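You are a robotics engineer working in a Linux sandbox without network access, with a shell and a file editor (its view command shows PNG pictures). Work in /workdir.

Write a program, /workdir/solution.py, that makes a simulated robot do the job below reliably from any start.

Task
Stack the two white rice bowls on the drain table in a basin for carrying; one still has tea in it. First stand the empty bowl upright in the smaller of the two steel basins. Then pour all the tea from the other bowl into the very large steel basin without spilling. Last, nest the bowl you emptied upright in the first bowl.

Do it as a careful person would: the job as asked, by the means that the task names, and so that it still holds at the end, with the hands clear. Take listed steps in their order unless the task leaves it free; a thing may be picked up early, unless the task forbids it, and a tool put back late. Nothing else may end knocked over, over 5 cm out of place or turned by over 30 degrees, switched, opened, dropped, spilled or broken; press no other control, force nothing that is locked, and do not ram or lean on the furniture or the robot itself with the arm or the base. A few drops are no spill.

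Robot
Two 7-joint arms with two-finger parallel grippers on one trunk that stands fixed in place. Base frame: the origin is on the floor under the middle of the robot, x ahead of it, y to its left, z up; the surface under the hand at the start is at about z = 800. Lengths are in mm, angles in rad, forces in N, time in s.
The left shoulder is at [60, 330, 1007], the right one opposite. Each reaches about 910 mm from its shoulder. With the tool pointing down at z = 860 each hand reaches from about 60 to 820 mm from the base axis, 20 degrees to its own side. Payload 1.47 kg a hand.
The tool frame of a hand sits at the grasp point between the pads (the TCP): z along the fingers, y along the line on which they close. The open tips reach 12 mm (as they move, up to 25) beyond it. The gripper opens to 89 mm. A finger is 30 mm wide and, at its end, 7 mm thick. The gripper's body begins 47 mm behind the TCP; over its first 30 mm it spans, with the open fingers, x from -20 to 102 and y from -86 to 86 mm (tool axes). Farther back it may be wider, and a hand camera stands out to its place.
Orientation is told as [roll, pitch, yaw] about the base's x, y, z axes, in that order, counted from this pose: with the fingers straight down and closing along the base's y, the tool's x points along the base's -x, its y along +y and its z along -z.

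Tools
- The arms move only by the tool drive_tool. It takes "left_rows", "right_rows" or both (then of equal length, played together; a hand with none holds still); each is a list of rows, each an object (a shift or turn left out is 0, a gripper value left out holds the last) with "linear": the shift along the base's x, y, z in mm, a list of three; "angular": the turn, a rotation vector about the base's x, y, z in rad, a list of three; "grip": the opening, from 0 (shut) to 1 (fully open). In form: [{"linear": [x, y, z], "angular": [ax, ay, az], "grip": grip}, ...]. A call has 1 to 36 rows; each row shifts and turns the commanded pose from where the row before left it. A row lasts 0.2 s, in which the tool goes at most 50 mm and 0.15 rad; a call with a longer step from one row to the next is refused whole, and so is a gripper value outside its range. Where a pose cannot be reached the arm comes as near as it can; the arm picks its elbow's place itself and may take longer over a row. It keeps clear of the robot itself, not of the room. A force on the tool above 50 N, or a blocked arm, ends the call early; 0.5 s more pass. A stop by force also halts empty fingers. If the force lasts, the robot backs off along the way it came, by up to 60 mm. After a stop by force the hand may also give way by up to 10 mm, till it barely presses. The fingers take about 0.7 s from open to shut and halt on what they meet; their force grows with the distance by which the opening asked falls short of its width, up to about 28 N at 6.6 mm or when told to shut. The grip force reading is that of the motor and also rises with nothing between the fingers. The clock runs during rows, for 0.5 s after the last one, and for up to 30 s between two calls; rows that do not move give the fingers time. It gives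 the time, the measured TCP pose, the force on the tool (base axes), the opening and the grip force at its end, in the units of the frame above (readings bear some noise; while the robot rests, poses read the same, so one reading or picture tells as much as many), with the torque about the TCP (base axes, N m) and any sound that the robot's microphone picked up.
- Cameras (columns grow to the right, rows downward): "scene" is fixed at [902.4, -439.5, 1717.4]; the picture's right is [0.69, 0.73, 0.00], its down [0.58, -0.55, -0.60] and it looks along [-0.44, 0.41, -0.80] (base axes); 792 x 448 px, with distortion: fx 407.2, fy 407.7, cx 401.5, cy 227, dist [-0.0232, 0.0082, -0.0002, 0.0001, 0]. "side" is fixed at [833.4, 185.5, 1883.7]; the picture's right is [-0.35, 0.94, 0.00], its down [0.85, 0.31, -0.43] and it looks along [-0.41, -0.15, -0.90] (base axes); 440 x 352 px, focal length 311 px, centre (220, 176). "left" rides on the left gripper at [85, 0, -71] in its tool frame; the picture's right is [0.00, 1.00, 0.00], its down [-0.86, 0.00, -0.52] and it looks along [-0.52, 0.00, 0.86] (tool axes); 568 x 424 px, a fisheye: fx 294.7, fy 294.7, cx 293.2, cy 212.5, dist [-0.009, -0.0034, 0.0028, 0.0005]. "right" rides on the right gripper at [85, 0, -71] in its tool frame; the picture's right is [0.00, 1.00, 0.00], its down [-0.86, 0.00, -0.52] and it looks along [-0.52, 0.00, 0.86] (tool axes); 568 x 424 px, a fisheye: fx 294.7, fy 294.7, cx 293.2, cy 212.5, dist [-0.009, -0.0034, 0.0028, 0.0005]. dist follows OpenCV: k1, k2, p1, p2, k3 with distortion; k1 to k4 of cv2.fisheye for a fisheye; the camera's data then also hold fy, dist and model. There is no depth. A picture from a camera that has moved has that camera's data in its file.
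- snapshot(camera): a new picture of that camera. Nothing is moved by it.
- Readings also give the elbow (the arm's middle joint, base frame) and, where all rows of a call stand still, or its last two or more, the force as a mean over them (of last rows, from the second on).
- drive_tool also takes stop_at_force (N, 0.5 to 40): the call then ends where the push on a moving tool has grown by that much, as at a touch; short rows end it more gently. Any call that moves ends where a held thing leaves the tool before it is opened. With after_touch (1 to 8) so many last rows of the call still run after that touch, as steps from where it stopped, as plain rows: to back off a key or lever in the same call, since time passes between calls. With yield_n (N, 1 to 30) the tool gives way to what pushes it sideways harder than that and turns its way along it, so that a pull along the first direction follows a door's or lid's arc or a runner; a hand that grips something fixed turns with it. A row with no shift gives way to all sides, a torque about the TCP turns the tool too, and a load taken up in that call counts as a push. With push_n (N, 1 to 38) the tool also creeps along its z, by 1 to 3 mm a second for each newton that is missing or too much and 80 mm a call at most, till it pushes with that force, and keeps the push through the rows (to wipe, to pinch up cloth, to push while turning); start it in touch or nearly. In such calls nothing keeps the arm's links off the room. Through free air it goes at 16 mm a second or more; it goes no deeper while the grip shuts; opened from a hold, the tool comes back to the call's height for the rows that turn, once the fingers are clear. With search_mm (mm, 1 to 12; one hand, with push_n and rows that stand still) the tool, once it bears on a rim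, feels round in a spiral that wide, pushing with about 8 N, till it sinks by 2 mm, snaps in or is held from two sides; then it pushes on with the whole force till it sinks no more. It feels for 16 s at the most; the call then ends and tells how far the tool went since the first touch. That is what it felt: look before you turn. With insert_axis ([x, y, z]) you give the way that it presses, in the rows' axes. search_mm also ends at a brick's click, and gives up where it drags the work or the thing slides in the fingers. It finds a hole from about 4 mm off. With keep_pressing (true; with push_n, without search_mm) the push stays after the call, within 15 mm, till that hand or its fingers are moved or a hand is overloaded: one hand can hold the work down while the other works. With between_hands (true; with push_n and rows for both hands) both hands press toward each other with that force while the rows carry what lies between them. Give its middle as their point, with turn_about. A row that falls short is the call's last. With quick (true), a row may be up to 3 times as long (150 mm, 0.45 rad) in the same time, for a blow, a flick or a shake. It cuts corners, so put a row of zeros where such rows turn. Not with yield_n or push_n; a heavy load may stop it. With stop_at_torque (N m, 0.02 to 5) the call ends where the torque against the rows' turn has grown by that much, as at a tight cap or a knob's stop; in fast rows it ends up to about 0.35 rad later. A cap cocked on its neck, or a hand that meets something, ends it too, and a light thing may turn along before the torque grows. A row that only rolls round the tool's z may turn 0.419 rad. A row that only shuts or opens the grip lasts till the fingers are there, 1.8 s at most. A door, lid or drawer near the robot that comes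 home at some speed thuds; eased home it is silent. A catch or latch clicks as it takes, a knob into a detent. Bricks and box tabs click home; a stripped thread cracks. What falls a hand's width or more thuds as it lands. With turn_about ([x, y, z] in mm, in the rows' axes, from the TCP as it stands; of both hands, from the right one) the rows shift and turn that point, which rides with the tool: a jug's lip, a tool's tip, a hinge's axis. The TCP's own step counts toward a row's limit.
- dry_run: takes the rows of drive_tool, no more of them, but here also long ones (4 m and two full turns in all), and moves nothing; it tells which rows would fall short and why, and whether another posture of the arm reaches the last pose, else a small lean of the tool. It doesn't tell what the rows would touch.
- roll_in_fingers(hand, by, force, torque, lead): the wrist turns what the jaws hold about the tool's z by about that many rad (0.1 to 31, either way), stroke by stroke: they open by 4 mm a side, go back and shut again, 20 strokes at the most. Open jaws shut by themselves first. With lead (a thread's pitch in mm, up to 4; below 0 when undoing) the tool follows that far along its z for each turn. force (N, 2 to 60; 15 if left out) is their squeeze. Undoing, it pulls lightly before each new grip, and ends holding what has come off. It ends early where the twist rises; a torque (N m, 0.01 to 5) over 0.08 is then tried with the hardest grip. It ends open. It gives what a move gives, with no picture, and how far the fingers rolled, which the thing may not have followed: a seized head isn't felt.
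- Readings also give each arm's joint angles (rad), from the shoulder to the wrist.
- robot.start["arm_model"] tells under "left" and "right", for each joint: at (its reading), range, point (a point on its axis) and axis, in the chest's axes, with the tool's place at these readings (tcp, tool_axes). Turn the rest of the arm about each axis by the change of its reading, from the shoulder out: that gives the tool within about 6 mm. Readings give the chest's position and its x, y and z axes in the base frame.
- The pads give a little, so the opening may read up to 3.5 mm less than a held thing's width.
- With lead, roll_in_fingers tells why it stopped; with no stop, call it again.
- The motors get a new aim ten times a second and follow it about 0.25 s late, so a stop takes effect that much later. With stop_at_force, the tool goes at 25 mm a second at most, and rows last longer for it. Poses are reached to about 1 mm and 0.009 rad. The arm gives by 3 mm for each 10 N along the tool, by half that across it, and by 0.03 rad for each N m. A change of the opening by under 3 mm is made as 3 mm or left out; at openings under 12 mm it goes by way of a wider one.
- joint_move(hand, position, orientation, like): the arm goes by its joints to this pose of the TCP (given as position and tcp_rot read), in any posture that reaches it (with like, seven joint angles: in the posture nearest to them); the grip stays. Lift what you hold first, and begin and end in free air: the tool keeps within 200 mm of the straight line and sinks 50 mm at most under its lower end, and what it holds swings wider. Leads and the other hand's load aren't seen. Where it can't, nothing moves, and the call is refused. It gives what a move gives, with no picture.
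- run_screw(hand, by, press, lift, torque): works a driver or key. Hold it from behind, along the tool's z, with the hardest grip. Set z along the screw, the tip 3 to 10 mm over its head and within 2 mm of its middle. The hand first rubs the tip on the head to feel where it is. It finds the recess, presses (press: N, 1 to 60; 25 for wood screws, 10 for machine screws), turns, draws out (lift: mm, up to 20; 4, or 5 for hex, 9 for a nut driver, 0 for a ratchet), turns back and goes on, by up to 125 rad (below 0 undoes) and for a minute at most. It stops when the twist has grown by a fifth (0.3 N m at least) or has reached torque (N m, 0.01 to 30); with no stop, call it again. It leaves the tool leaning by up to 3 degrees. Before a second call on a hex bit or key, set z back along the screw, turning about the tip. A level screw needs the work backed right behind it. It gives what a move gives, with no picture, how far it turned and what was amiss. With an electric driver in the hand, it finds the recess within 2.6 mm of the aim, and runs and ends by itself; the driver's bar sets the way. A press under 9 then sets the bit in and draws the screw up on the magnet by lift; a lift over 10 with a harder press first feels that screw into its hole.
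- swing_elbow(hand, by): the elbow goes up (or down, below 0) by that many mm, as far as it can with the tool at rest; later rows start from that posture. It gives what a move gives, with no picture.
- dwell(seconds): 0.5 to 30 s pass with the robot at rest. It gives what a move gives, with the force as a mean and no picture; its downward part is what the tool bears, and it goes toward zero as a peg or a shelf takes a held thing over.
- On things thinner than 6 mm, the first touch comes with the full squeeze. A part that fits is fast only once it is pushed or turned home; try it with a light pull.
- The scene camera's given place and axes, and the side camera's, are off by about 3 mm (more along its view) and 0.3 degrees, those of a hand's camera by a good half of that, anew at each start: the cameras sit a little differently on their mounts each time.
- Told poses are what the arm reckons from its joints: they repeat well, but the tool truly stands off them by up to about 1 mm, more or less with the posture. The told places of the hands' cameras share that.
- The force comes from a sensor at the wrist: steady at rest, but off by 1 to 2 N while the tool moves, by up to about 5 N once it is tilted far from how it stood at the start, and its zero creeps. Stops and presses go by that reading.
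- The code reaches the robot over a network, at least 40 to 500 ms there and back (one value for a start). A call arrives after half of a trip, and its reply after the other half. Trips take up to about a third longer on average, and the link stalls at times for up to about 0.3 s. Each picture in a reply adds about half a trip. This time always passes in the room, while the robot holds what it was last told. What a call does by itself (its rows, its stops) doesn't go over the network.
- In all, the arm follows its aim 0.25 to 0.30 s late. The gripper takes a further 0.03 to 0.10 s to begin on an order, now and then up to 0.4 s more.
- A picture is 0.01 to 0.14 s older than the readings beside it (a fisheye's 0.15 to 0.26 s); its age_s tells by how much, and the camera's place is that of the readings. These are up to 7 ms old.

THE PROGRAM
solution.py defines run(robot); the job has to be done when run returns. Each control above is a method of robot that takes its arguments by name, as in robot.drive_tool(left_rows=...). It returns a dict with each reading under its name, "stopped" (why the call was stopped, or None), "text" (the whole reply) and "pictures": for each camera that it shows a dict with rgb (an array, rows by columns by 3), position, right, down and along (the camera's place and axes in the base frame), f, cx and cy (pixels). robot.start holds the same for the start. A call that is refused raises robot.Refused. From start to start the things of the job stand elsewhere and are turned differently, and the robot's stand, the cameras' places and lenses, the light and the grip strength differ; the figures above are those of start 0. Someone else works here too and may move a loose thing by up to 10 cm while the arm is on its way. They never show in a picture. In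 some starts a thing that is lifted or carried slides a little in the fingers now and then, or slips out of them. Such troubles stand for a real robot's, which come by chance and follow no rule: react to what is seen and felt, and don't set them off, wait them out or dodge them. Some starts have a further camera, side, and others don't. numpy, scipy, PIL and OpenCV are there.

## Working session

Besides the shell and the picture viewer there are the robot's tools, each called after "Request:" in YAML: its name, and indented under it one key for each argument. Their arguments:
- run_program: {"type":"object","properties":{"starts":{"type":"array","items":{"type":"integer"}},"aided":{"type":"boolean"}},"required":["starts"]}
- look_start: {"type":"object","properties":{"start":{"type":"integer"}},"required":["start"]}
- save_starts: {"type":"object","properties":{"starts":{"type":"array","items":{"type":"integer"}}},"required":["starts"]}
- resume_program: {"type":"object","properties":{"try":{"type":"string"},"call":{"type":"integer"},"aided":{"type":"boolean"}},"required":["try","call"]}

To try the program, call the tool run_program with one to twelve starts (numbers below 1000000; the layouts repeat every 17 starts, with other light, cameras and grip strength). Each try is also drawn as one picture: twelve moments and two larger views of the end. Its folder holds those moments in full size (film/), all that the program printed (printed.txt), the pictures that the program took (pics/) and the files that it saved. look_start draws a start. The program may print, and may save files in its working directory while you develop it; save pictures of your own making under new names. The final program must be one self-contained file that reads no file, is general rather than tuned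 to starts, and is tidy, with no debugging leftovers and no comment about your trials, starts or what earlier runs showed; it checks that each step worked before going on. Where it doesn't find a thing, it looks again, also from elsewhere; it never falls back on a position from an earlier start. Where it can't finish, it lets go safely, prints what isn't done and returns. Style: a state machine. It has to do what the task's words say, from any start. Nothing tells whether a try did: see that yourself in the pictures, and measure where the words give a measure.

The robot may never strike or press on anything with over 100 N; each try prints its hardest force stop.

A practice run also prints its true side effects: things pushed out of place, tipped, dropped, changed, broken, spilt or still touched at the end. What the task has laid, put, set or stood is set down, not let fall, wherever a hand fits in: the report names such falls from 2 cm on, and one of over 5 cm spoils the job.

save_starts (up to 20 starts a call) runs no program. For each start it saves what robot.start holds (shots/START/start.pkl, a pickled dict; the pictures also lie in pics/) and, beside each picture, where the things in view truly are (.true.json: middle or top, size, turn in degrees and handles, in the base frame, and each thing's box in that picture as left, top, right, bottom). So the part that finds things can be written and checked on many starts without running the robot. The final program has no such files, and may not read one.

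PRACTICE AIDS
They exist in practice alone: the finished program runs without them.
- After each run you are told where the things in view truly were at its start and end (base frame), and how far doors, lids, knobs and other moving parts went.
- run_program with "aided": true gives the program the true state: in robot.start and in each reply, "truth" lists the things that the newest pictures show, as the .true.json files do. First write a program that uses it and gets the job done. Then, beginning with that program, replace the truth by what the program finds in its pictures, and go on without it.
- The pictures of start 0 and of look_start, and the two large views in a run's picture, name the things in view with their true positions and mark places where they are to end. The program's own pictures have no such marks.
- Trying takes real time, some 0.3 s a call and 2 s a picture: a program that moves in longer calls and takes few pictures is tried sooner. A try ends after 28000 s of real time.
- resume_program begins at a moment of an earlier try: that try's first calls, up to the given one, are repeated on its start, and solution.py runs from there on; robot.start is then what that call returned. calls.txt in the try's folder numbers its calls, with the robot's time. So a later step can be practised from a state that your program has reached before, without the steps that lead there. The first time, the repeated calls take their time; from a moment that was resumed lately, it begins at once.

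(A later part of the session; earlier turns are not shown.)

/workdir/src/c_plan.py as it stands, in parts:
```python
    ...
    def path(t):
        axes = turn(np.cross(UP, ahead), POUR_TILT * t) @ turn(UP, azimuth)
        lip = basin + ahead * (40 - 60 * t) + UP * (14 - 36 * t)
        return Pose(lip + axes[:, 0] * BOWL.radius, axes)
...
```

Request:
run_program:
  starts: [100,101,102,103,104,105,106,107,108,109,110,111]

```text
start 100: the program ran to its end; ended at 167 s after 71 calls; force stops 0; side effects: none; picture: runs/028_start100/film.png
truly, at the start (base frame, mm): white rice bowl middle [681.0, -152.0, 795.0], turned 98.0 degrees; steel basin middle [373.0, 227.0, 829.0], turned 168.0 degrees; white rice bowl middle [715.0, 8.0, 795.0], turned 163.0 degrees; big steel basin middle [390.0, -140.0, 843.0], turned -90.0 degrees; bowl top [681.0, -152.0, 777.0], turned 98.0 degrees
truly, at the end (base frame, mm): white rice bowl middle [376.0, 235.0, 831.0], turned 148.0 degrees; steel basin middle [373.0, 227.0, 829.0], turned 168.0 degrees; white rice bowl middle [375.0, 234.0, 843.0], turned -159.0 degrees; big steel basin middle [390.0, -140.0, 843.0], turned -90.0 degrees; bowl top [376.0, 235.0, 813.0], turned 148.0 degrees
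Done: the tea is in the big basin and the bowls are stacked in the small one.

start 101: the program ran to its end; ended at 178 s after 71 calls; force stops 0; side effects: none; picture: runs/028_start101/film.png
truly, at the start (base frame, mm): white rice bowl middle [681.0, -152.0, 795.0], turned 98.0 degrees; steel basin middle [408.0, 333.0, 829.0], turned 87.0 degrees; white rice bowl middle [689.0, 30.0, 795.0], turned -91.0 degrees; big steel basin middle [390.0, -140.0, 843.0], turned -90.0 degrees; bowl top [681.0, -152.0, 777.0], turned 98.0 degrees
truly, at the end (base frame, mm): white rice bowl middle [412.0, 339.0, 831.0], turned 103.0 degrees; steel basin middle [408.0, 333.0, 829.0], turned 87.0 degrees; white rice bowl middle [412.0, 338.0, 841.0], turned -57.0 degrees; big steel basin middle [390.0, -140.0, 843.0], turned -90.0 degrees; bowl top [412.0, 339.0, 813.0], turned 103.0 degrees
Done: the tea is in the big basin and the bowls are stacked in the small one.

start 102: the program ran to its end; ended at 182 s after 78 calls; force stops 0; side effects: none; picture: runs/028_start102/film.png
truly, at the start (base frame, mm): white rice bowl middle [681.0, -202.0, 795.0], turned 98.0 degrees; steel basin middle [406.0, 323.0, 829.0], turned -87.0 degrees; white rice bowl middle [822.0, 23.0, 795.0], turned -167.0 degrees; big steel basin middle [390.0, -190.0, 843.0], turned -90.0 degrees; bowl top [681.0, -202.0, 777.0], turned 98.0 degrees
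truly, at the end (base frame, mm): white rice bowl middle [412.0, 328.0, 831.0], turned 151.0 degrees; steel basin middle [406.0, 323.0, 829.0], turned -87.0 degrees; white rice bowl middle [412.0, 327.0, 843.0], turned -128.0 degrees; big steel basin middle [390.0, -190.0, 843.0], turned -90.0 degrees; bowl top [412.0, 328.0, 813.0], turned 151.0 degrees
Done: the tea is in the big basin and the bowls are stacked in the small one.

start 103: the program ran to its end; ended at 178 s after 73 calls; force stops 0; side effects: none; picture: runs/028_start103/film.png
truly, at the start (base frame, mm): white rice bowl middle [681.0, -102.0, 795.0], turned 98.0 degrees; steel basin middle [421.0, 456.0, 829.0], turned 41.0 degrees; white rice bowl middle [758.0, 57.0, 795.0], turned -174.0 degrees; big steel basin middle [390.0, -90.0, 843.0], turned -90.0 degrees; bowl top [681.0, -102.0, 777.0], turned 98.0 degrees
truly, at the end (base frame, mm): white rice bowl middle [425.0, 457.0, 831.0], turned 110.0 degrees; steel basin middle [421.0, 456.0, 829.0], turned 41.0 degrees; white rice bowl middle [425.0, 458.0, 843.0], turned 164.0 degrees; big steel basin middle [390.0, -90.0, 843.0], turned -90.0 degrees; bowl top [425.0, 457.0, 813.0], turned 110.0 degrees
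Done: the tea is in the big basin and the bowls are stacked in the small one.

start 104: the program ran to its end; ended at 172 s after 76 calls; force stops 0; side effects: none; picture: runs/028_start104/film.png
truly, at the start (base frame, mm): white rice bowl middle [643.0, -158.0, 795.0], turned 135.0 degrees; steel basin middle [370.0, 193.0, 829.0], turned 55.0 degrees; white rice bowl middle [718.0, 41.0, 795.0], turned 117.0 degrees; big steel basin middle [340.0, -190.0, 843.0], turned -90.0 degrees; bowl top [643.0, -158.0, 777.0], turned 135.0 degrees
truly, at the end (base frame, mm): white rice bowl middle [376.0, 197.0, 831.0], turned 170.0 degrees; steel basin middle [370.0, 193.0, 829.0], turned 55.0 degrees; white rice bowl middle [376.0, 197.0, 840.0], turned 147.0 degrees; big steel basin middle [340.0, -190.0, 843.0], turned -90.0 degrees; bowl top [376.0, 197.0, 813.0], turned 170.0 degrees
Done: the tea is in the big basin and the bowls are stacked in the small one.

start 105: the program ran to its end; ended at 182 s after 75 calls; force stops 0; side effects: none; picture: runs/028_start105/film.png
truly, at the start (base frame, mm): white rice bowl middle [689.0, -78.0, 795.0], turned -79.0 degrees; steel basin middle [386.0, 229.0, 829.0], turned -1.0 degrees; white rice bowl middle [641.0, 113.0, 795.0], turned -116.0 degrees; big steel basin middle [340.0, -190.0, 843.0], turned -90.0 degrees; bowl top [689.0, -78.0, 777.0], turned -79.0 degrees
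truly, at the end (base frame, mm): white rice bowl middle [378.0, 228.0, 831.0], turned -35.0 degrees; steel basin middle [385.0, 227.0, 829.0], turned -1.0 degrees; white rice bowl middle [377.0, 227.0, 844.0], turned -111.0 degrees; big steel basin middle [340.0, -190.0, 843.0], turned -90.0 degrees; bowl top [378.0, 228.0, 813.0], turned -35.0 degrees
Done: the tea is in the big basin and the bowls are stacked in the small one.

start 106: the program ran to its end; ended at 182 s after 77 calls; force stops 0; side effects: none; picture: runs/028_start106/film.png
truly, at the start (base frame, mm): white rice bowl middle [631.0, -202.0, 795.0], turned 98.0 degrees; steel basin middle [418.0, 108.0, 829.0], turned 85.0 degrees; white rice bowl middle [747.0, 92.0, 795.0], turned -165.0 degrees; big steel basin middle [340.0, -190.0, 843.0], turned -90.0 degrees; bowl top [631.0, -202.0, 777.0], turned 98.0 degrees
truly, at the end (base frame, mm): white rice bowl middle [423.0, 110.0, 831.0], turned 132.0 degrees; steel basin middle [418.0, 108.0, 829.0], turned 85.0 degrees; white rice bowl middle [423.0, 109.0, 843.0], turned -145.0 degrees; big steel basin middle [340.0, -190.0, 843.0], turned -90.0 degrees; bowl top [423.0, 110.0, 813.0], turned 132.0 degrees
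Done: the tea is in the big basin and the bowls are stacked in the small one.

start 107: the program ran to its end; ended at 158 s after 70 calls; force stops 0; side effects: none; picture: runs/028_start107/film.png
truly, at the start (base frame, mm): white rice bowl middle [681.0, -102.0, 795.0], turned 98.0 degrees; steel basin middle [492.0, 212.0, 829.0], turned 81.0 degrees; white rice bowl middle [764.0, 82.0, 795.0], turned 99.0 degrees; big steel basin middle [390.0, -90.0, 843.0], turned -90.0 degrees; bowl top [681.0, -102.0, 777.0], turned 98.0 degrees
truly, at the end (base frame, mm): white rice bowl middle [492.0, 216.0, 831.0], turned 90.0 degrees; steel basin middle [491.0, 211.0, 829.0], turned 81.0 degrees; white rice bowl middle [491.0, 215.0, 843.0], turned 124.0 degrees; big steel basin middle [390.0, -90.0, 843.0], turned -90.0 degrees; bowl top [492.0, 216.0, 813.0], turned 90.0 degrees
Done: the tea is in the big basin and the bowls are stacked in the small one.

start 108: the program ran to its end; ended at 171 s after 76 calls; force stops 0; side effects: none; picture: runs/028_start108/film.png
truly, at the start (base frame, mm): white rice bowl middle [631.0, -152.0, 795.0], turned 98.0 degrees; steel basin middle [374.0, 191.0, 829.0], turned -48.0 degrees; white rice bowl middle [686.0, 109.0, 795.0], turned 162.0 degrees; big steel basin middle [340.0, -140.0, 843.0], turned -90.0 degrees; bowl top [631.0, -152.0, 777.0], turned 98.0 degrees
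truly, at the end (base frame, mm): white rice bowl middle [377.0, 196.0, 831.0], turned 135.0 degrees; steel basin middle [374.0, 191.0, 829.0], turned -48.0 degrees; white rice bowl middle [377.0, 195.0, 843.0], turned -173.0 degrees; big steel basin middle [340.0, -140.0, 843.0], turned -90.0 degrees; bowl top [377.0, 196.0, 813.0], turned 135.0 degrees
Done: the tea is in the big basin and the bowls are stacked in the small one.

start 109: the program ran to its end; ended at 188 s after 76 calls; force stops 0; side effects: none; picture: runs/028_start109/film.png
truly, at the start (base frame, mm): white rice bowl middle [731.0, -252.0, 795.0], turned 98.0 degrees; steel basin middle [500.0, 147.0, 829.0], turned -105.0 degrees; white rice bowl middle [810.0, 38.0, 795.0], turned 13.0 degrees; big steel basin middle [440.0, -240.0, 843.0], turned -90.0 degrees; bowl top [731.0, -252.0, 777.0], turned 98.0 degrees
truly, at the end (base frame, mm): white rice bowl middle [502.0, 149.0, 831.0], turned 143.0 degrees; steel basin middle [500.0, 147.0, 829.0], turned -105.0 degrees; white rice bowl middle [502.0, 147.0, 843.0], turned 36.0 degrees; big steel basin middle [440.0, -240.0, 843.0], turned -90.0 degrees; bowl top [502.0, 149.0, 813.0], turned 143.0 degrees
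Done: the tea is in the big basin and the bowls are stacked in the small one.

start 110: the program ran to its end; ended at 159 s after 70 calls; force stops 0; side effects: none; picture: runs/028_start110/film.png
truly, at the start (base frame, mm): white rice bowl middle [731.0, -152.0, 795.0], turned 98.0 degrees; steel basin middle [469.0, 180.0, 829.0], turned -82.0 degrees; white rice bowl middle [729.0, 61.0, 795.0], turned 94.0 degrees; big steel basin middle [440.0, -140.0, 843.0], turned -90.0 degrees; bowl top [731.0, -152.0, 777.0], turned 98.0 degrees
truly, at the end (base frame, mm): white rice bowl middle [470.0, 180.0, 831.0], turned 94.0 degrees; steel basin middle [468.0, 179.0, 829.0], turned -82.0 degrees; white rice bowl middle [470.0, 180.0, 840.0], turned 117.0 degrees; big steel basin middle [440.0, -140.0, 843.0], turned -90.0 degrees; bowl top [470.0, 180.0, 813.0], turned 94.0 degrees
Done: the tea is in the big basin and the bowls are stacked in the small one.

start 111: the program ran to its end; ended at 167 s after 71 calls; force stops 0; side effects: none; picture: runs/028_start111/film.png
truly, at the start (base frame, mm): white rice bowl middle [700.0, -235.0, 795.0], turned -176.0 degrees; steel basin middle [471.0, 256.0, 829.0], turned 76.0 degrees; white rice bowl middle [765.0, -66.0, 795.0], turned -144.0 degrees; big steel basin middle [440.0, -240.0, 843.0], turned -90.0 degrees; bowl top [700.0, -235.0, 777.0], turned -176.0 degrees
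truly, at the end (base frame, mm): white rice bowl middle [475.0, 260.0, 831.0], turned 166.0 degrees; steel basin middle [471.0, 256.0, 829.0], turned 76.0 degrees; white rice bowl middle [474.0, 259.0, 843.0], turned -110.0 degrees; big steel basin middle [440.0, -240.0, 843.0], turned -90.0 degrees; bowl top [475.0, 260.0, 813.0], turned 166.0 degrees
Done: the tea is in the big basin and the bowls are stacked in the small one.
```

```bash
cd /workdir && ls runs/028_start100 runs/028_start100/pics runs/028_start100/film | head -70; cat runs/028_start100/calls.txt | tr '\n' ';'
```

```text
runs/028_start100:
calls.txt
film
film.png
pics
printed.txt
solution.py

runs/028_start100/film:
00_0s.png
01_12s.png
02_23s.png
03_41s.png
04_58s.png
05_68s.png
06_80s.png
07_96s.png
08_107s.png
09_135s.png
10_155s.png
11_167s.png

runs/028_start100/pics:
000_left.json
000_left.png
000_right.json
000_right.png
000_scene.json
000_scene.png
000_side.json
000_side.png
009_right.json
009_right.png
011_right.json
011_right.png
016_right.json
016_right.png
019_right.json
019_right.png
025_right.json
025_right.png
029_right.json
029_right.png
031_right.json
031_right.png
039_right.json
039_right.png
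040_right.json
040_right.png
044_right.json
044_right.png
047_right.json
047_right.png
053_right.json
053_right.png
057_right.json
057_right.png
059_right.json
059_right.png
064_right.json
064_right.png
068_right.json
068_right.png
071_right.json
071_right.png
075_right.json
075_right.png
077_right.json
077_right.png
081_right.json
1 3.1 s dry_run;2 7.2 s drive_tool;3 7.3 s dry_run;4 12.4 s drive_tool;5 17.5 s drive_tool;6 17.7 s snapshot;7 20.4 s drive_tool;8 20.5 s snapshot;9 23.0 s drive_tool;10 24.9 s dry_run;11 27.4 s drive_tool;12 27.6 s snapshot;13 30.3 s drive_tool;14 30.5 s snapshot;15 35.4 s drive_tool;16 36.8 s drive_tool;17 41.3 s drive_tool;18 41.5 s snapshot;19 42.4 s dry_run;20 49.0 s drive_tool;21 49.2 s snapshot;22 51.9 s drive_tool;23 52.1 s snapshot;24 54.0 s drive_tool;25 57.6 s drive_tool;26 58.9 s drive_tool;27 61.4 s drive_tool;28 63.1 s drive_tool;29 63.2 s snapshot;30 63.5 s snapshot;31 68.1 s dry_run;32 71.5 s drive_tool;33 71.7 s snapshot;34 74.5 s drive_tool;35 74.7 s snapshot;36 79.8 s drive_tool;37 81.7 s drive_tool;38 86.2 s drive_tool;39 86.4 s snapshot;40 88.3 s dry_run;41 95.8 s drive_tool;42 96.0 s snapshot;43 99.0 s drive_tool;44 99.1 s snapshot;45 101.0 s drive_tool;46 107.1 s drive_tool;47 107.3 s snapshot;48 109.1 s drive_tool;49 115.2 s drive_tool;50 115.4 s snapshot;51 124.0 s drive_tool;52 124.1 s snapshot;53 128.3 s dwell;54 135.2 s drive_tool;55 135.4 s snapshot;56 138.8 s drive_tool;57 138.9 s snapshot;58 140.2 s dry_run;59 145.9 s drive_tool;60 146.1 s snapshot;61 148.6 s drive_tool;62 148.7 s snapshot;63 151.3 s drive_tool;64 153.6 s drive_tool;65 154.8 s drive_tool;66 157.3 s drive_tool;67 159.0 s drive_tool;68 159.2 s snapshot;69 159.5 s snapshot;70 160.6 s dry_run;71 166.7 s drive_tool;
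```

View /workdir/runs/028_start105/film.png

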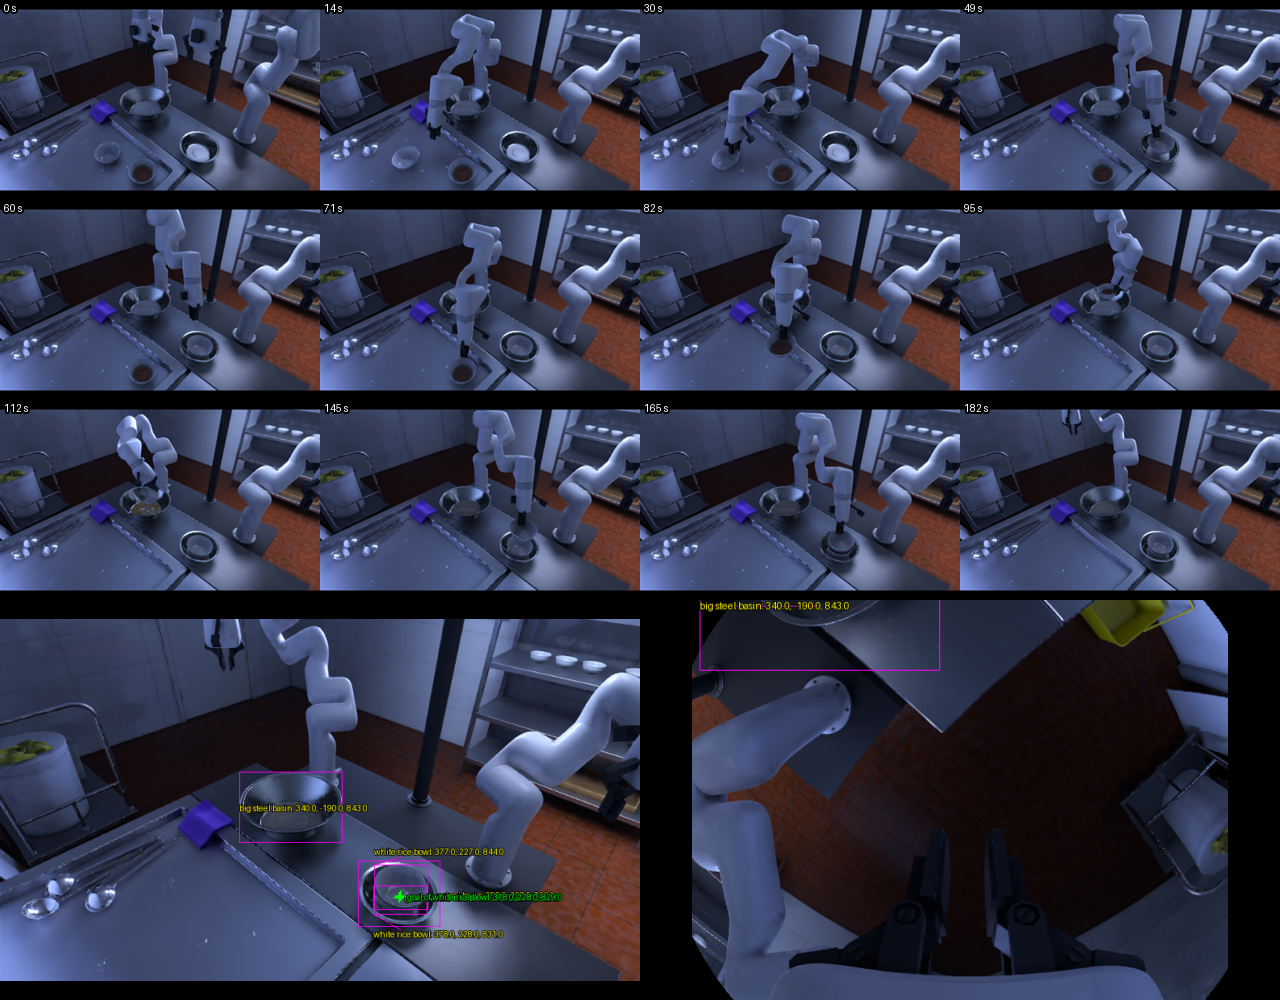

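```bash
cd /workdir && cat > dev/check.py <<'EOF'
import sys,glob,cv2,numpy as np
cells=[]
for d in sorted(glob.glob(sys.argv[1]),key=lambda d:int(d.split('start')[-1])):
    p=sorted(f for f in glob.glob(d+'/pics/*.png') if f.endswith(('left.png','right.png')))
    ims=[]
    for f in (p[-7],p[-5],p[-1]):
        im=cv2.imread(f); im=np.clip((im/255.)**0.7*290,0,255).astype(np.uint8)
        ims.append(cv2.resize(im[20:400,94:474],(250,250),interpolation=cv2.INTER_AREA))
    c=np.hstack(ims); cv2.putText(c,d.split('start')[-1],(4,18),0,0.6,(0,255,255),2); cells.append(c)
if len(cells)%2: cells.append(cells[0]*0)
cv2.imwrite('pics/check.png',np.vstack([np.hstack(cells[i:i+2]) for i in range(0,len(cells),2)]))
EOF
python3 dev/check.py 'runs/028_*'
```

```text
(no output)
```

View /workdir/pics/check.png

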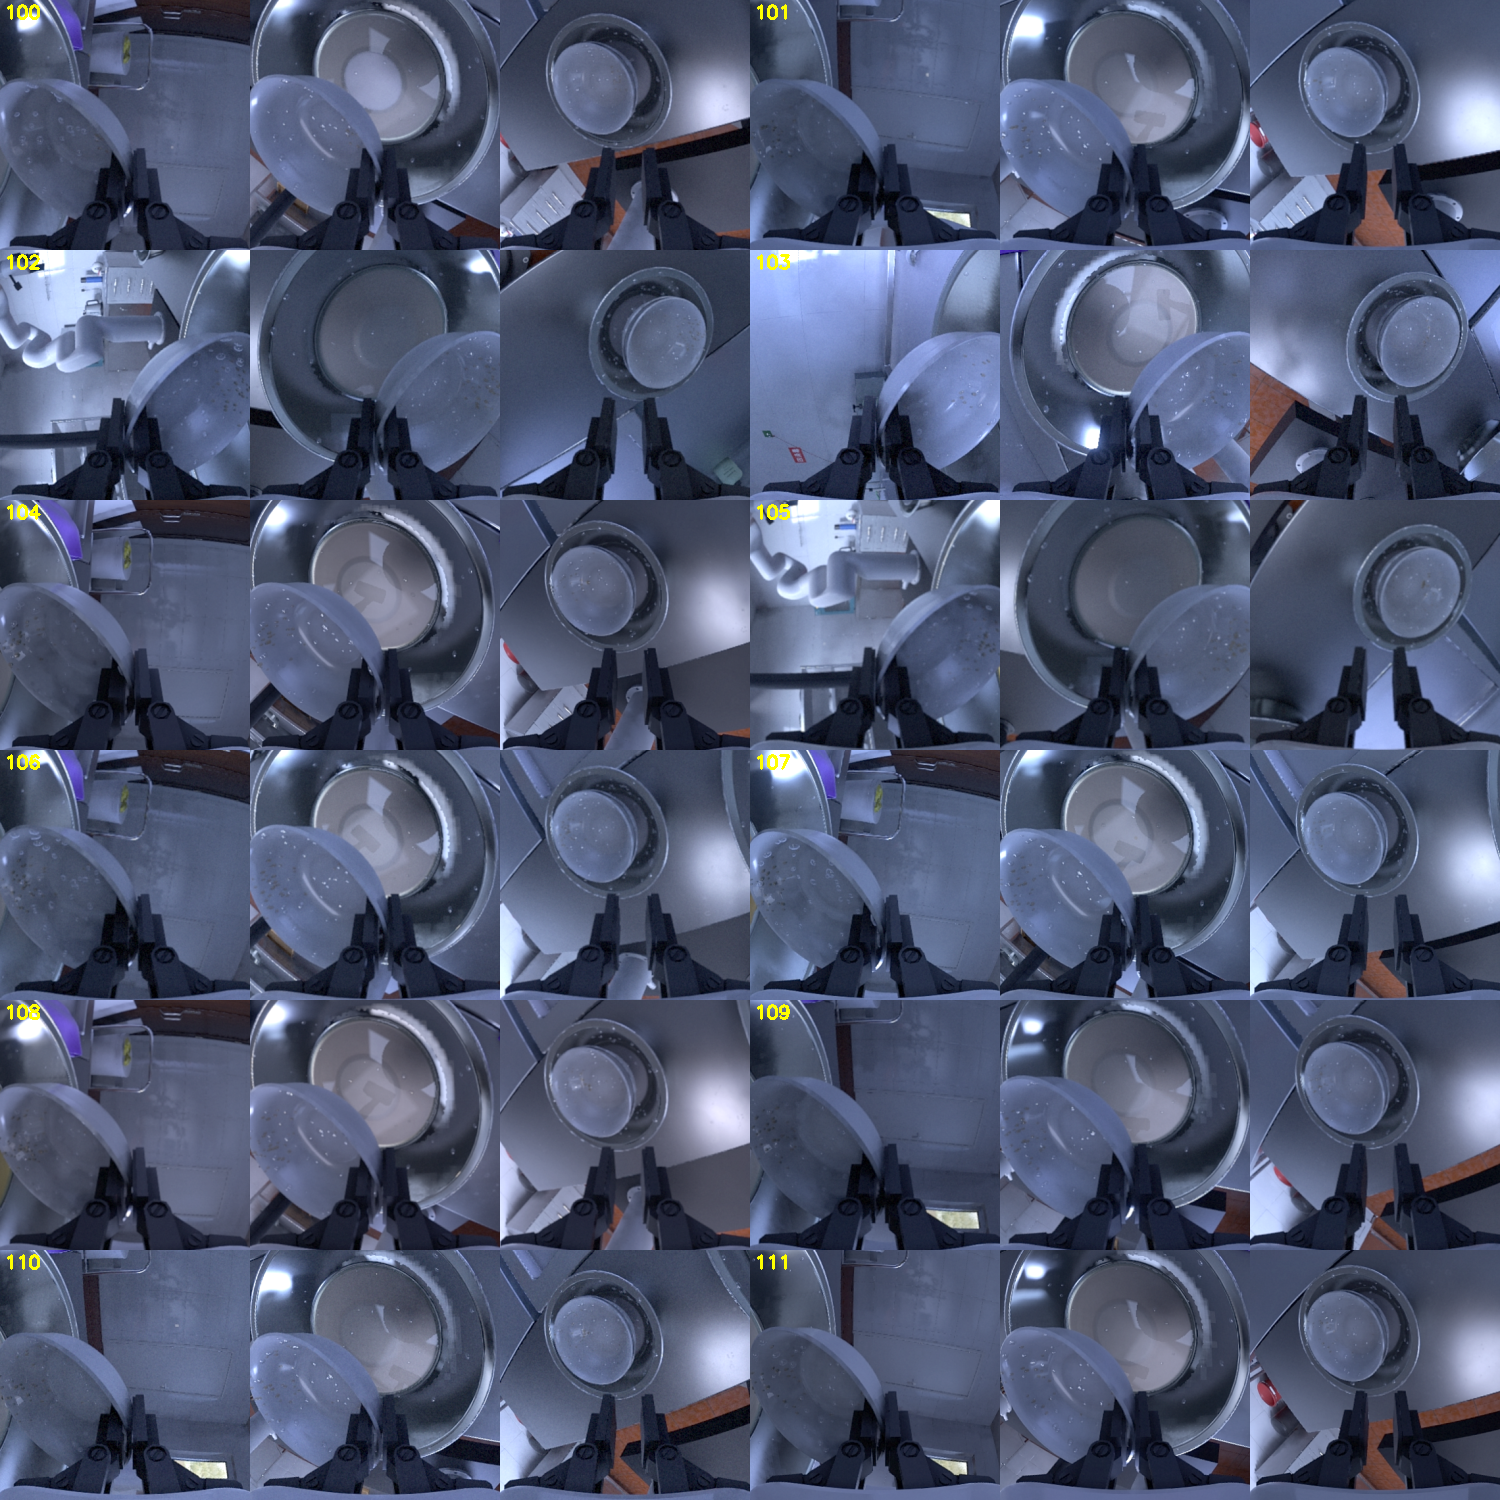

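Request:
run_program:
  starts: [112,113,114,115,116,117,118,119,120,121,122,123]

```text
start 112: the program ran to its end; ended at 222 s after 87 calls; force stops 0; side effects: none; picture: runs/029_start112/film.png
truly, at the start (base frame, mm): white rice bowl middle [631.0, -152.0, 795.0], turned 98.0 degrees; steel basin middle [433.0, 152.0, 829.0], turned -5.0 degrees; white rice bowl middle [700.0, 89.0, 795.0], turned 133.0 degrees; big steel basin middle [340.0, -140.0, 843.0], turned -90.0 degrees; bowl top [631.0, -152.0, 777.0], turned 98.0 degrees; purple cloth middle [535.0, -329.0, 797.0], its own corners [[474.0, -257.0, 801.0], [471.0, -263.0, 804.0], [470.0, -265.0, 807.0], [482.0, -257.0, 810.0]], 25% lying open
truly, at the end (base frame, mm): white rice bowl middle [435.0, 151.0, 831.0], turned 136.0 degrees; steel basin middle [432.0, 151.0, 829.0], turned -5.0 degrees; white rice bowl middle [434.0, 150.0, 843.0], turned 152.0 degrees; big steel basin middle [340.0, -140.0, 843.0], turned -90.0 degrees; bowl top [435.0, 151.0, 813.0], turned 136.0 degrees
The tea bowl has slid in the fingers; taking it anew.
Done: the tea is in the big basin and the bowls are stacked in the small one.

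start 113: the program ran to its end; ended at 191 s after 86 calls; force stops 0; side effects: none; picture: runs/029_start113/film.png
truly, at the start (base frame, mm): white rice bowl middle [631.0, -102.0, 795.0], turned 98.0 degrees; steel basin middle [328.0, 399.0, 829.0], turned -70.0 degrees; white rice bowl middle [729.0, 236.0, 795.0], turned 75.0 degrees; big steel basin middle [340.0, -90.0, 843.0], turned -90.0 degrees; bowl top [631.0, -102.0, 777.0], turned 98.0 degrees
truly, at the end (base frame, mm): white rice bowl middle [328.0, 404.0, 831.0], turned 104.0 degrees; steel basin middle [328.0, 399.0, 829.0], turned -70.0 degrees; white rice bowl middle [328.0, 403.0, 843.0], turned -172.0 degrees; big steel basin middle [340.0, -90.0, 843.0], turned -90.0 degrees; bowl top [328.0, 404.0, 813.0], turned 104.0 degrees
Done: the tea is in the big basin and the bowls are stacked in the small one.

start 114: the program ran to its end; ended at 185 s after 71 calls; force stops 0; side effects: none; picture: runs/029_start114/film.png
truly, at the start (base frame, mm): white rice bowl middle [631.0, -102.0, 795.0], turned 98.0 degrees; steel basin middle [378.0, 391.0, 829.0], turned -149.0 degrees; white rice bowl middle [711.0, 76.0, 795.0], turned -139.0 degrees; big steel basin middle [340.0, -90.0, 843.0], turned -90.0 degrees; bowl top [631.0, -102.0, 777.0], turned 98.0 degrees
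truly, at the end (base frame, mm): white rice bowl middle [380.0, 390.0, 831.0], turned 101.0 degrees; steel basin middle [378.0, 391.0, 829.0], turned -149.0 degrees; white rice bowl middle [380.0, 391.0, 840.0], turned -101.0 degrees; big steel basin middle [340.0, -90.0, 843.0], turned -90.0 degrees; bowl top [380.0, 390.0, 813.0], turned 101.0 degrees
Done: the tea is in the big basin and the bowls are stacked in the small one.

start 115: the program ran to its end; ended at 185 s after 88 calls; force stops 0; side effects: none; picture: runs/029_start115/film.png
truly, at the start (base frame, mm): white rice bowl middle [631.0, -152.0, 795.0], turned 98.0 degrees; steel basin middle [385.0, 142.0, 829.0], turned 87.0 degrees; white rice bowl middle [650.0, 11.0, 795.0], turned 157.0 degrees; big steel basin middle [340.0, -140.0, 843.0], turned -90.0 degrees; bowl top [631.0, -152.0, 777.0], turned 98.0 degrees
truly, at the end (base frame, mm): white rice bowl middle [385.0, 141.0, 831.0], turned 65.0 degrees; steel basin middle [385.0, 142.0, 829.0], turned 87.0 degrees; white rice bowl middle [385.0, 142.0, 843.0], turned 97.0 degrees; big steel basin middle [340.0, -140.0, 843.0], turned -90.0 degrees; bowl top [385.0, 141.0, 813.0], turned 65.0 degrees
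The upper bowl leans a little; seating it anew.
Done: the tea is in the big basin and the bowls are stacked in the small one.

start 116: the program ran to its end; ended at 186 s after 80 calls; force stops 0; side effects: none; picture: runs/029_start116/film.png
truly, at the start (base frame, mm): white rice bowl middle [631.0, -52.0, 795.0], turned 98.0 degrees; steel basin middle [367.0, 371.0, 829.0], turned -41.0 degrees; white rice bowl middle [625.0, 135.0, 795.0], turned 137.0 degrees; big steel basin middle [340.0, -40.0, 843.0], turned -90.0 degrees; bowl top [631.0, -52.0, 777.0], turned 98.0 degrees
truly, at the end (base frame, mm): white rice bowl middle [368.0, 376.0, 831.0], turned 142.0 degrees; steel basin middle [367.0, 371.0, 829.0], turned -41.0 degrees; white rice bowl middle [367.0, 375.0, 843.0], turned 148.0 degrees; big steel basin middle [340.0, -40.0, 843.0], turned -90.0 degrees; bowl top [368.0, 376.0, 813.0], turned 142.0 degrees
Done: the tea is in the big basin and the bowls are stacked in the small one.

start 117: the program ran to its end; ended at 164 s after 74 calls; force stops 0; side effects: none; picture: runs/029_start117/film.png
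truly, at the start (base frame, mm): white rice bowl middle [681.0, -152.0, 795.0], turned 98.0 degrees; steel basin middle [373.0, 227.0, 829.0], turned 168.0 degrees; white rice bowl middle [715.0, 8.0, 795.0], turned 163.0 degrees; big steel basin middle [390.0, -140.0, 843.0], turned -90.0 degrees; bowl top [681.0, -152.0, 777.0], turned 98.0 degrees
truly, at the end (base frame, mm): white rice bowl middle [375.0, 229.0, 831.0], turned 101.0 degrees; steel basin middle [373.0, 227.0, 829.0], turned 168.0 degrees; white rice bowl middle [375.0, 229.0, 843.0], turned -156.0 degrees; big steel basin middle [390.0, -140.0, 843.0], turned -90.0 degrees; bowl top [375.0, 229.0, 813.0], turned 101.0 degrees
Done: the tea is in the big basin and the bowls are stacked in the small one.

start 118: the program ran to its end; ended at 182 s after 77 calls; force stops 0; side effects: none; picture: runs/029_start118/film.png
truly, at the start (base frame, mm): white rice bowl middle [681.0, -152.0, 795.0], turned 98.0 degrees; steel basin middle [408.0, 333.0, 829.0], turned 87.0 degrees; white rice bowl middle [689.0, 30.0, 795.0], turned -91.0 degrees; big steel basin middle [390.0, -140.0, 843.0], turned -90.0 degrees; bowl top [681.0, -152.0, 777.0], turned 98.0 degrees
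truly, at the end (base frame, mm): white rice bowl middle [410.0, 339.0, 831.0], turned 150.0 degrees; steel basin middle [408.0, 333.0, 829.0], turned 87.0 degrees; white rice bowl middle [409.0, 338.0, 843.0], turned -58.0 degrees; big steel basin middle [390.0, -140.0, 843.0], turned -90.0 degrees; bowl top [410.0, 339.0, 813.0], turned 150.0 degrees
Done: the tea is in the big basin and the bowls are stacked in the small one.

start 119: the program ran to its end; ended at 182 s after 71 calls; force stops 0; side effects: none; picture: runs/029_start119/film.png
truly, at the start (base frame, mm): white rice bowl middle [681.0, -202.0, 795.0], turned 98.0 degrees; steel basin middle [406.0, 323.0, 829.0], turned -87.0 degrees; white rice bowl middle [822.0, 23.0, 795.0], turned -167.0 degrees; big steel basin middle [390.0, -190.0, 843.0], turned -90.0 degrees; bowl top [681.0, -202.0, 777.0], turned 98.0 degrees
truly, at the end (base frame, mm): white rice bowl middle [415.0, 327.0, 831.0], turned 104.0 degrees; steel basin middle [406.0, 323.0, 829.0], turned -87.0 degrees; white rice bowl middle [414.0, 325.0, 844.0], turned -132.0 degrees; big steel basin middle [390.0, -190.0, 843.0], turned -90.0 degrees; bowl top [415.0, 327.0, 813.0], turned 104.0 degrees
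Done: the tea is in the big basin and the bowls are stacked in the small one.

start 120: the program ran to its end; ended at 182 s after 70 calls; force stops 0; side effects: none; picture: runs/029_start120/film.png
truly, at the start (base frame, mm): white rice bowl middle [681.0, -102.0, 795.0], turned 98.0 degrees; steel basin middle [421.0, 456.0, 829.0], turned 41.0 degrees; white rice bowl middle [758.0, 57.0, 795.0], turned -174.0 degrees; big steel basin middle [390.0, -90.0, 843.0], turned -90.0 degrees; bowl top [681.0, -102.0, 777.0], turned 98.0 degrees
truly, at the end (base frame, mm): white rice bowl middle [423.0, 454.0, 831.0], turned 110.0 degrees; steel basin middle [421.0, 456.0, 829.0], turned 41.0 degrees; white rice bowl middle [423.0, 454.0, 841.0], turned -90.0 degrees; big steel basin middle [390.0, -90.0, 843.0], turned -90.0 degrees; bowl top [423.0, 454.0, 813.0], turned 110.0 degrees
Done: the tea is in the big basin and the bowls are stacked in the small one.

start 121: the program ran to its end; ended at 171 s after 76 calls; force stops 0; side effects: none; picture: runs/029_start121/film.png
truly, at the start (base frame, mm): white rice bowl middle [643.0, -158.0, 795.0], turned 135.0 degrees; steel basin middle [370.0, 193.0, 829.0], turned 55.0 degrees; white rice bowl middle [718.0, 41.0, 795.0], turned 117.0 degrees; big steel basin middle [340.0, -190.0, 843.0], turned -90.0 degrees; bowl top [643.0, -158.0, 777.0], turned 135.0 degrees
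truly, at the end (base frame, mm): white rice bowl middle [372.0, 197.0, 831.0], turned -175.0 degrees; steel basin middle [370.0, 193.0, 829.0], turned 55.0 degrees; white rice bowl middle [372.0, 197.0, 840.0], turned 140.0 degrees; big steel basin middle [340.0, -190.0, 843.0], turned -90.0 degrees; bowl top [372.0, 197.0, 813.0], turned -175.0 degrees
Done: the tea is in the big basin and the bowls are stacked in the small one.

start 122: the program ran to its end; ended at 187 s after 86 calls; force stops 0; side effects: none; picture: runs/029_start122/film.png
truly, at the start (base frame, mm): white rice bowl middle [689.0, -78.0, 795.0], turned -79.0 degrees; steel basin middle [386.0, 229.0, 829.0], turned -1.0 degrees; white rice bowl middle [641.0, 113.0, 795.0], turned -116.0 degrees; big steel basin middle [340.0, -190.0, 843.0], turned -90.0 degrees; bowl top [689.0, -78.0, 777.0], turned -79.0 degrees
truly, at the end (base frame, mm): white rice bowl middle [378.0, 233.0, 831.0], turned -39.0 degrees; steel basin middle [386.0, 229.0, 829.0], turned -1.0 degrees; white rice bowl middle [378.0, 233.0, 841.0], turned -108.0 degrees; big steel basin middle [340.0, -190.0, 843.0], turned -90.0 degrees; bowl top [378.0, 233.0, 813.0], turned -39.0 degrees
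The upper bowl leans a little; seating it anew.
Done: the tea is in the big basin and the bowls are stacked in the small one.

start 123: the program ran to its end; ended at 191 s after 76 calls; force stops 0; side effects: none; picture: runs/029_start123/film.png
truly, at the start (base frame, mm): white rice bowl middle [631.0, -202.0, 795.0], turned 98.0 degrees; steel basin middle [418.0, 108.0, 829.0], turned 85.0 degrees; white rice bowl middle [747.0, 92.0, 795.0], turned -165.0 degrees; big steel basin middle [340.0, -190.0, 843.0], turned -90.0 degrees; bowl top [631.0, -202.0, 777.0], turned 98.0 degrees
truly, at the end (base frame, mm): white rice bowl middle [421.0, 113.0, 831.0], turned 138.0 degrees; steel basin middle [418.0, 108.0, 829.0], turned 85.0 degrees; white rice bowl middle [420.0, 112.0, 843.0], turned -143.0 degrees; big steel basin middle [340.0, -190.0, 843.0], turned -90.0 degrees; bowl top [421.0, 113.0, 813.0], turned 138.0 degrees
Done: the tea is in the big basin and the bowls are stacked in the small one.
```

```bash
cd /workdir && python3 dev/check.py 'runs/029_*'
```

```text
(no output)
```

View /workdir/pics/check.png

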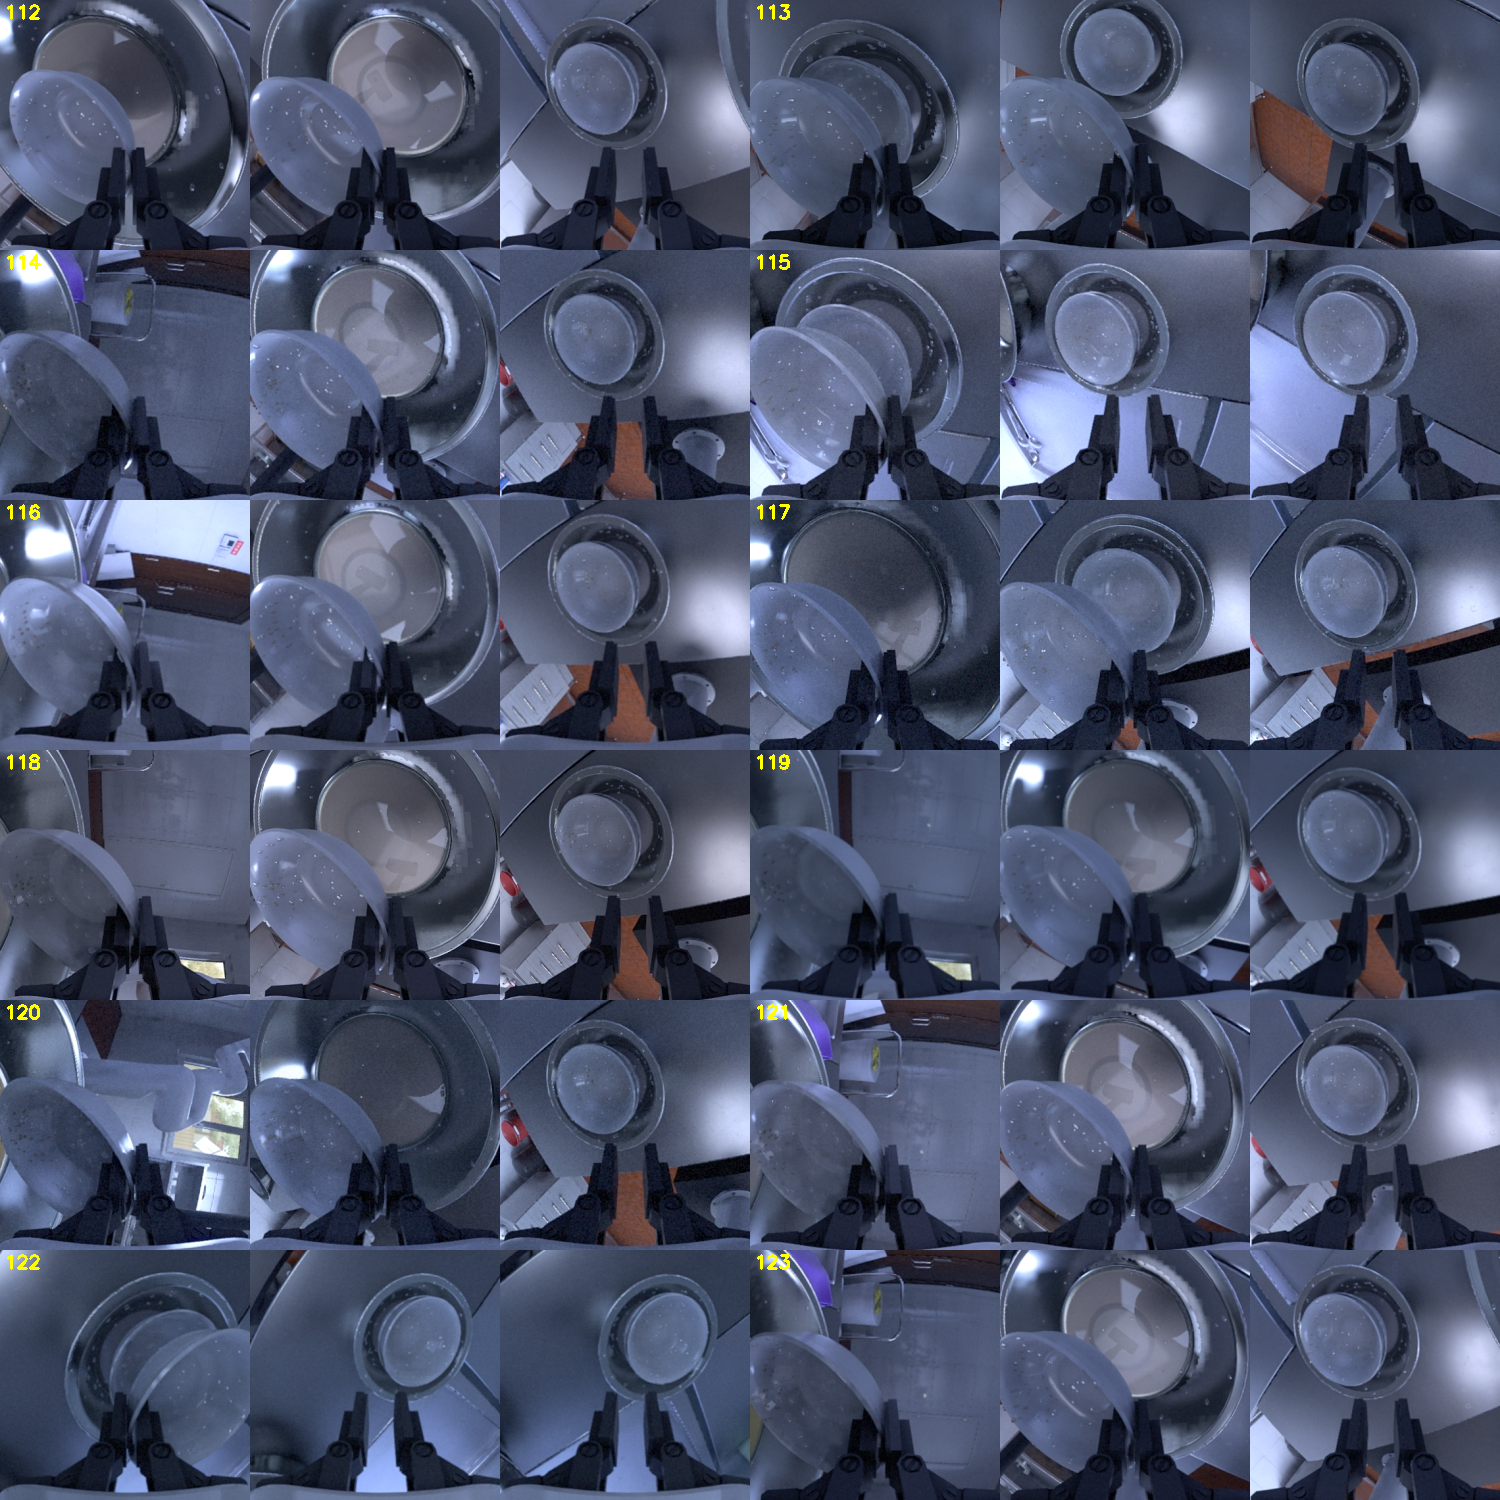

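View /workdir/runs/029_start112/film.png

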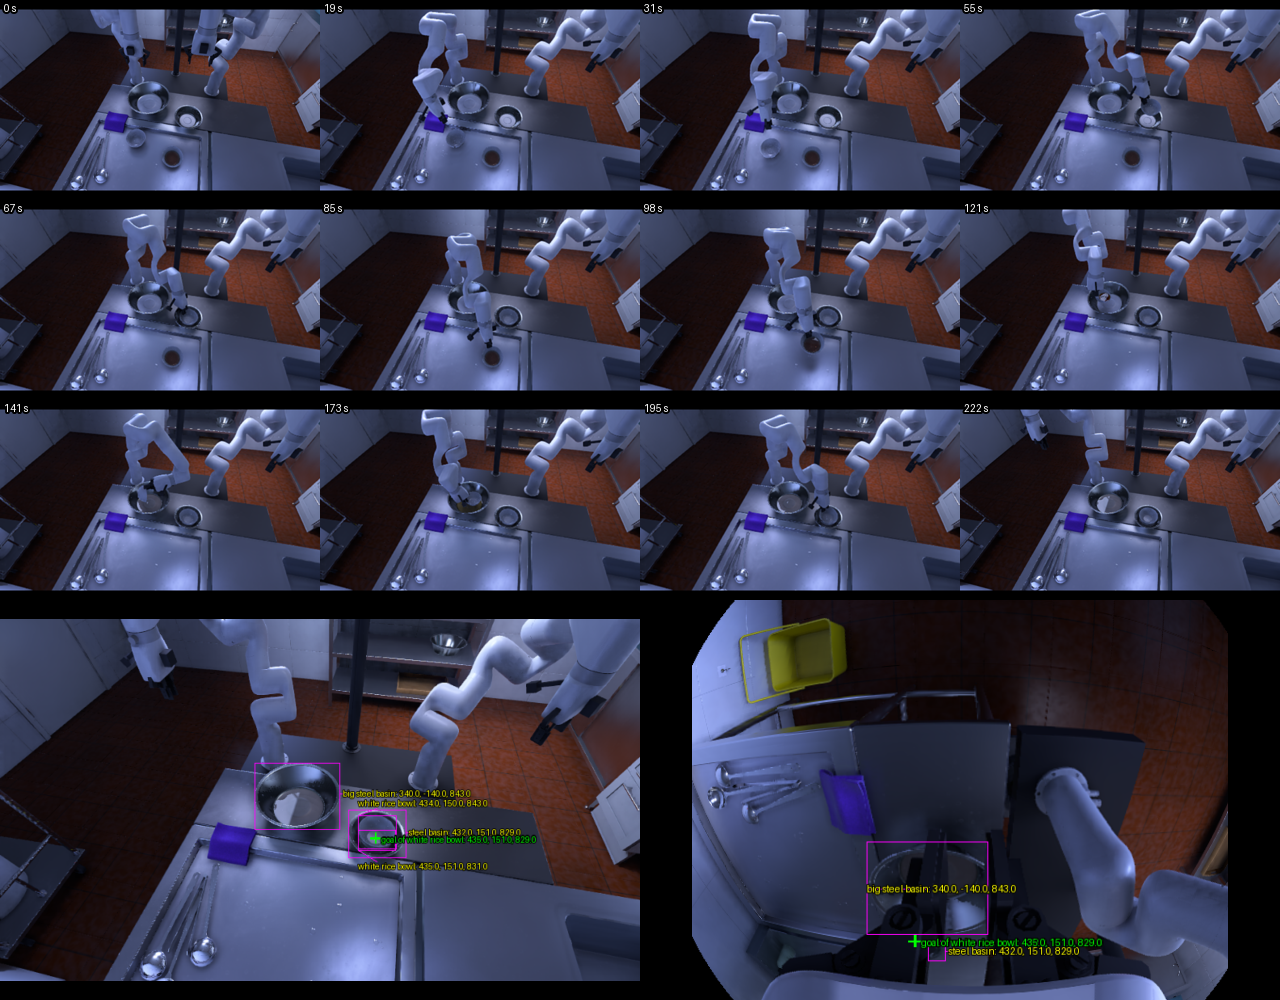

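```bash
cd /workdir && python3 - <<'EOF'
import glob,cv2,numpy as np,os
rows=[]
for s in (113,115,122,117):
    p=sorted(glob.glob(f'runs/029_start{s}/pics/*.png'))[-16:]
    ims=[]
    for f in p:
        im=cv2.imread(f); im=np.clip((im/255.)**0.7*290,0,255).astype(np.uint8)
        im=cv2.resize(im,(200,150),interpolation=cv2.INTER_AREA); cv2.putText(im,f'{s} '+os.path.basename(f)[:5],(2,12),0,0.4,(0,255,255),1); ims.append(im)
    rows+= [np.hstack(ims[:8]),np.hstack(ims[8:])]
cv2.imwrite('pics/m.png',np.vstack(rows))
EOF
tail -32 runs/029_start113/calls.txt | tr '\n' ';'
```

```text
55 145.0 s drive_tool;56 145.2 s snapshot;57 147.8 s drive_tool;58 148.0 s snapshot;59 148.9 s snapshot;60 149.7 s snapshot;61 150.0 s snapshot;62 154.1 s drive_tool;63 154.2 s snapshot;64 155.1 s snapshot;65 155.4 s snapshot;66 157.6 s drive_tool;67 157.9 s dry_run;68 159.4 s drive_tool;69 159.5 s snapshot;70 162.1 s drive_tool;71 162.3 s snapshot;72 165.9 s drive_tool;73 169.3 s drive_tool;74 170.8 s drive_tool;75 172.8 s drive_tool;76 174.5 s drive_tool;77 175.6 s drive_tool;78 178.5 s drive_tool;79 180.8 s drive_tool;80 182.1 s drive_tool;81 184.6 s drive_tool;82 186.2 s drive_tool;83 186.4 s snapshot;84 186.8 s snapshot;85 187.6 s dry_run;86 190.8 s drive_tool;
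```

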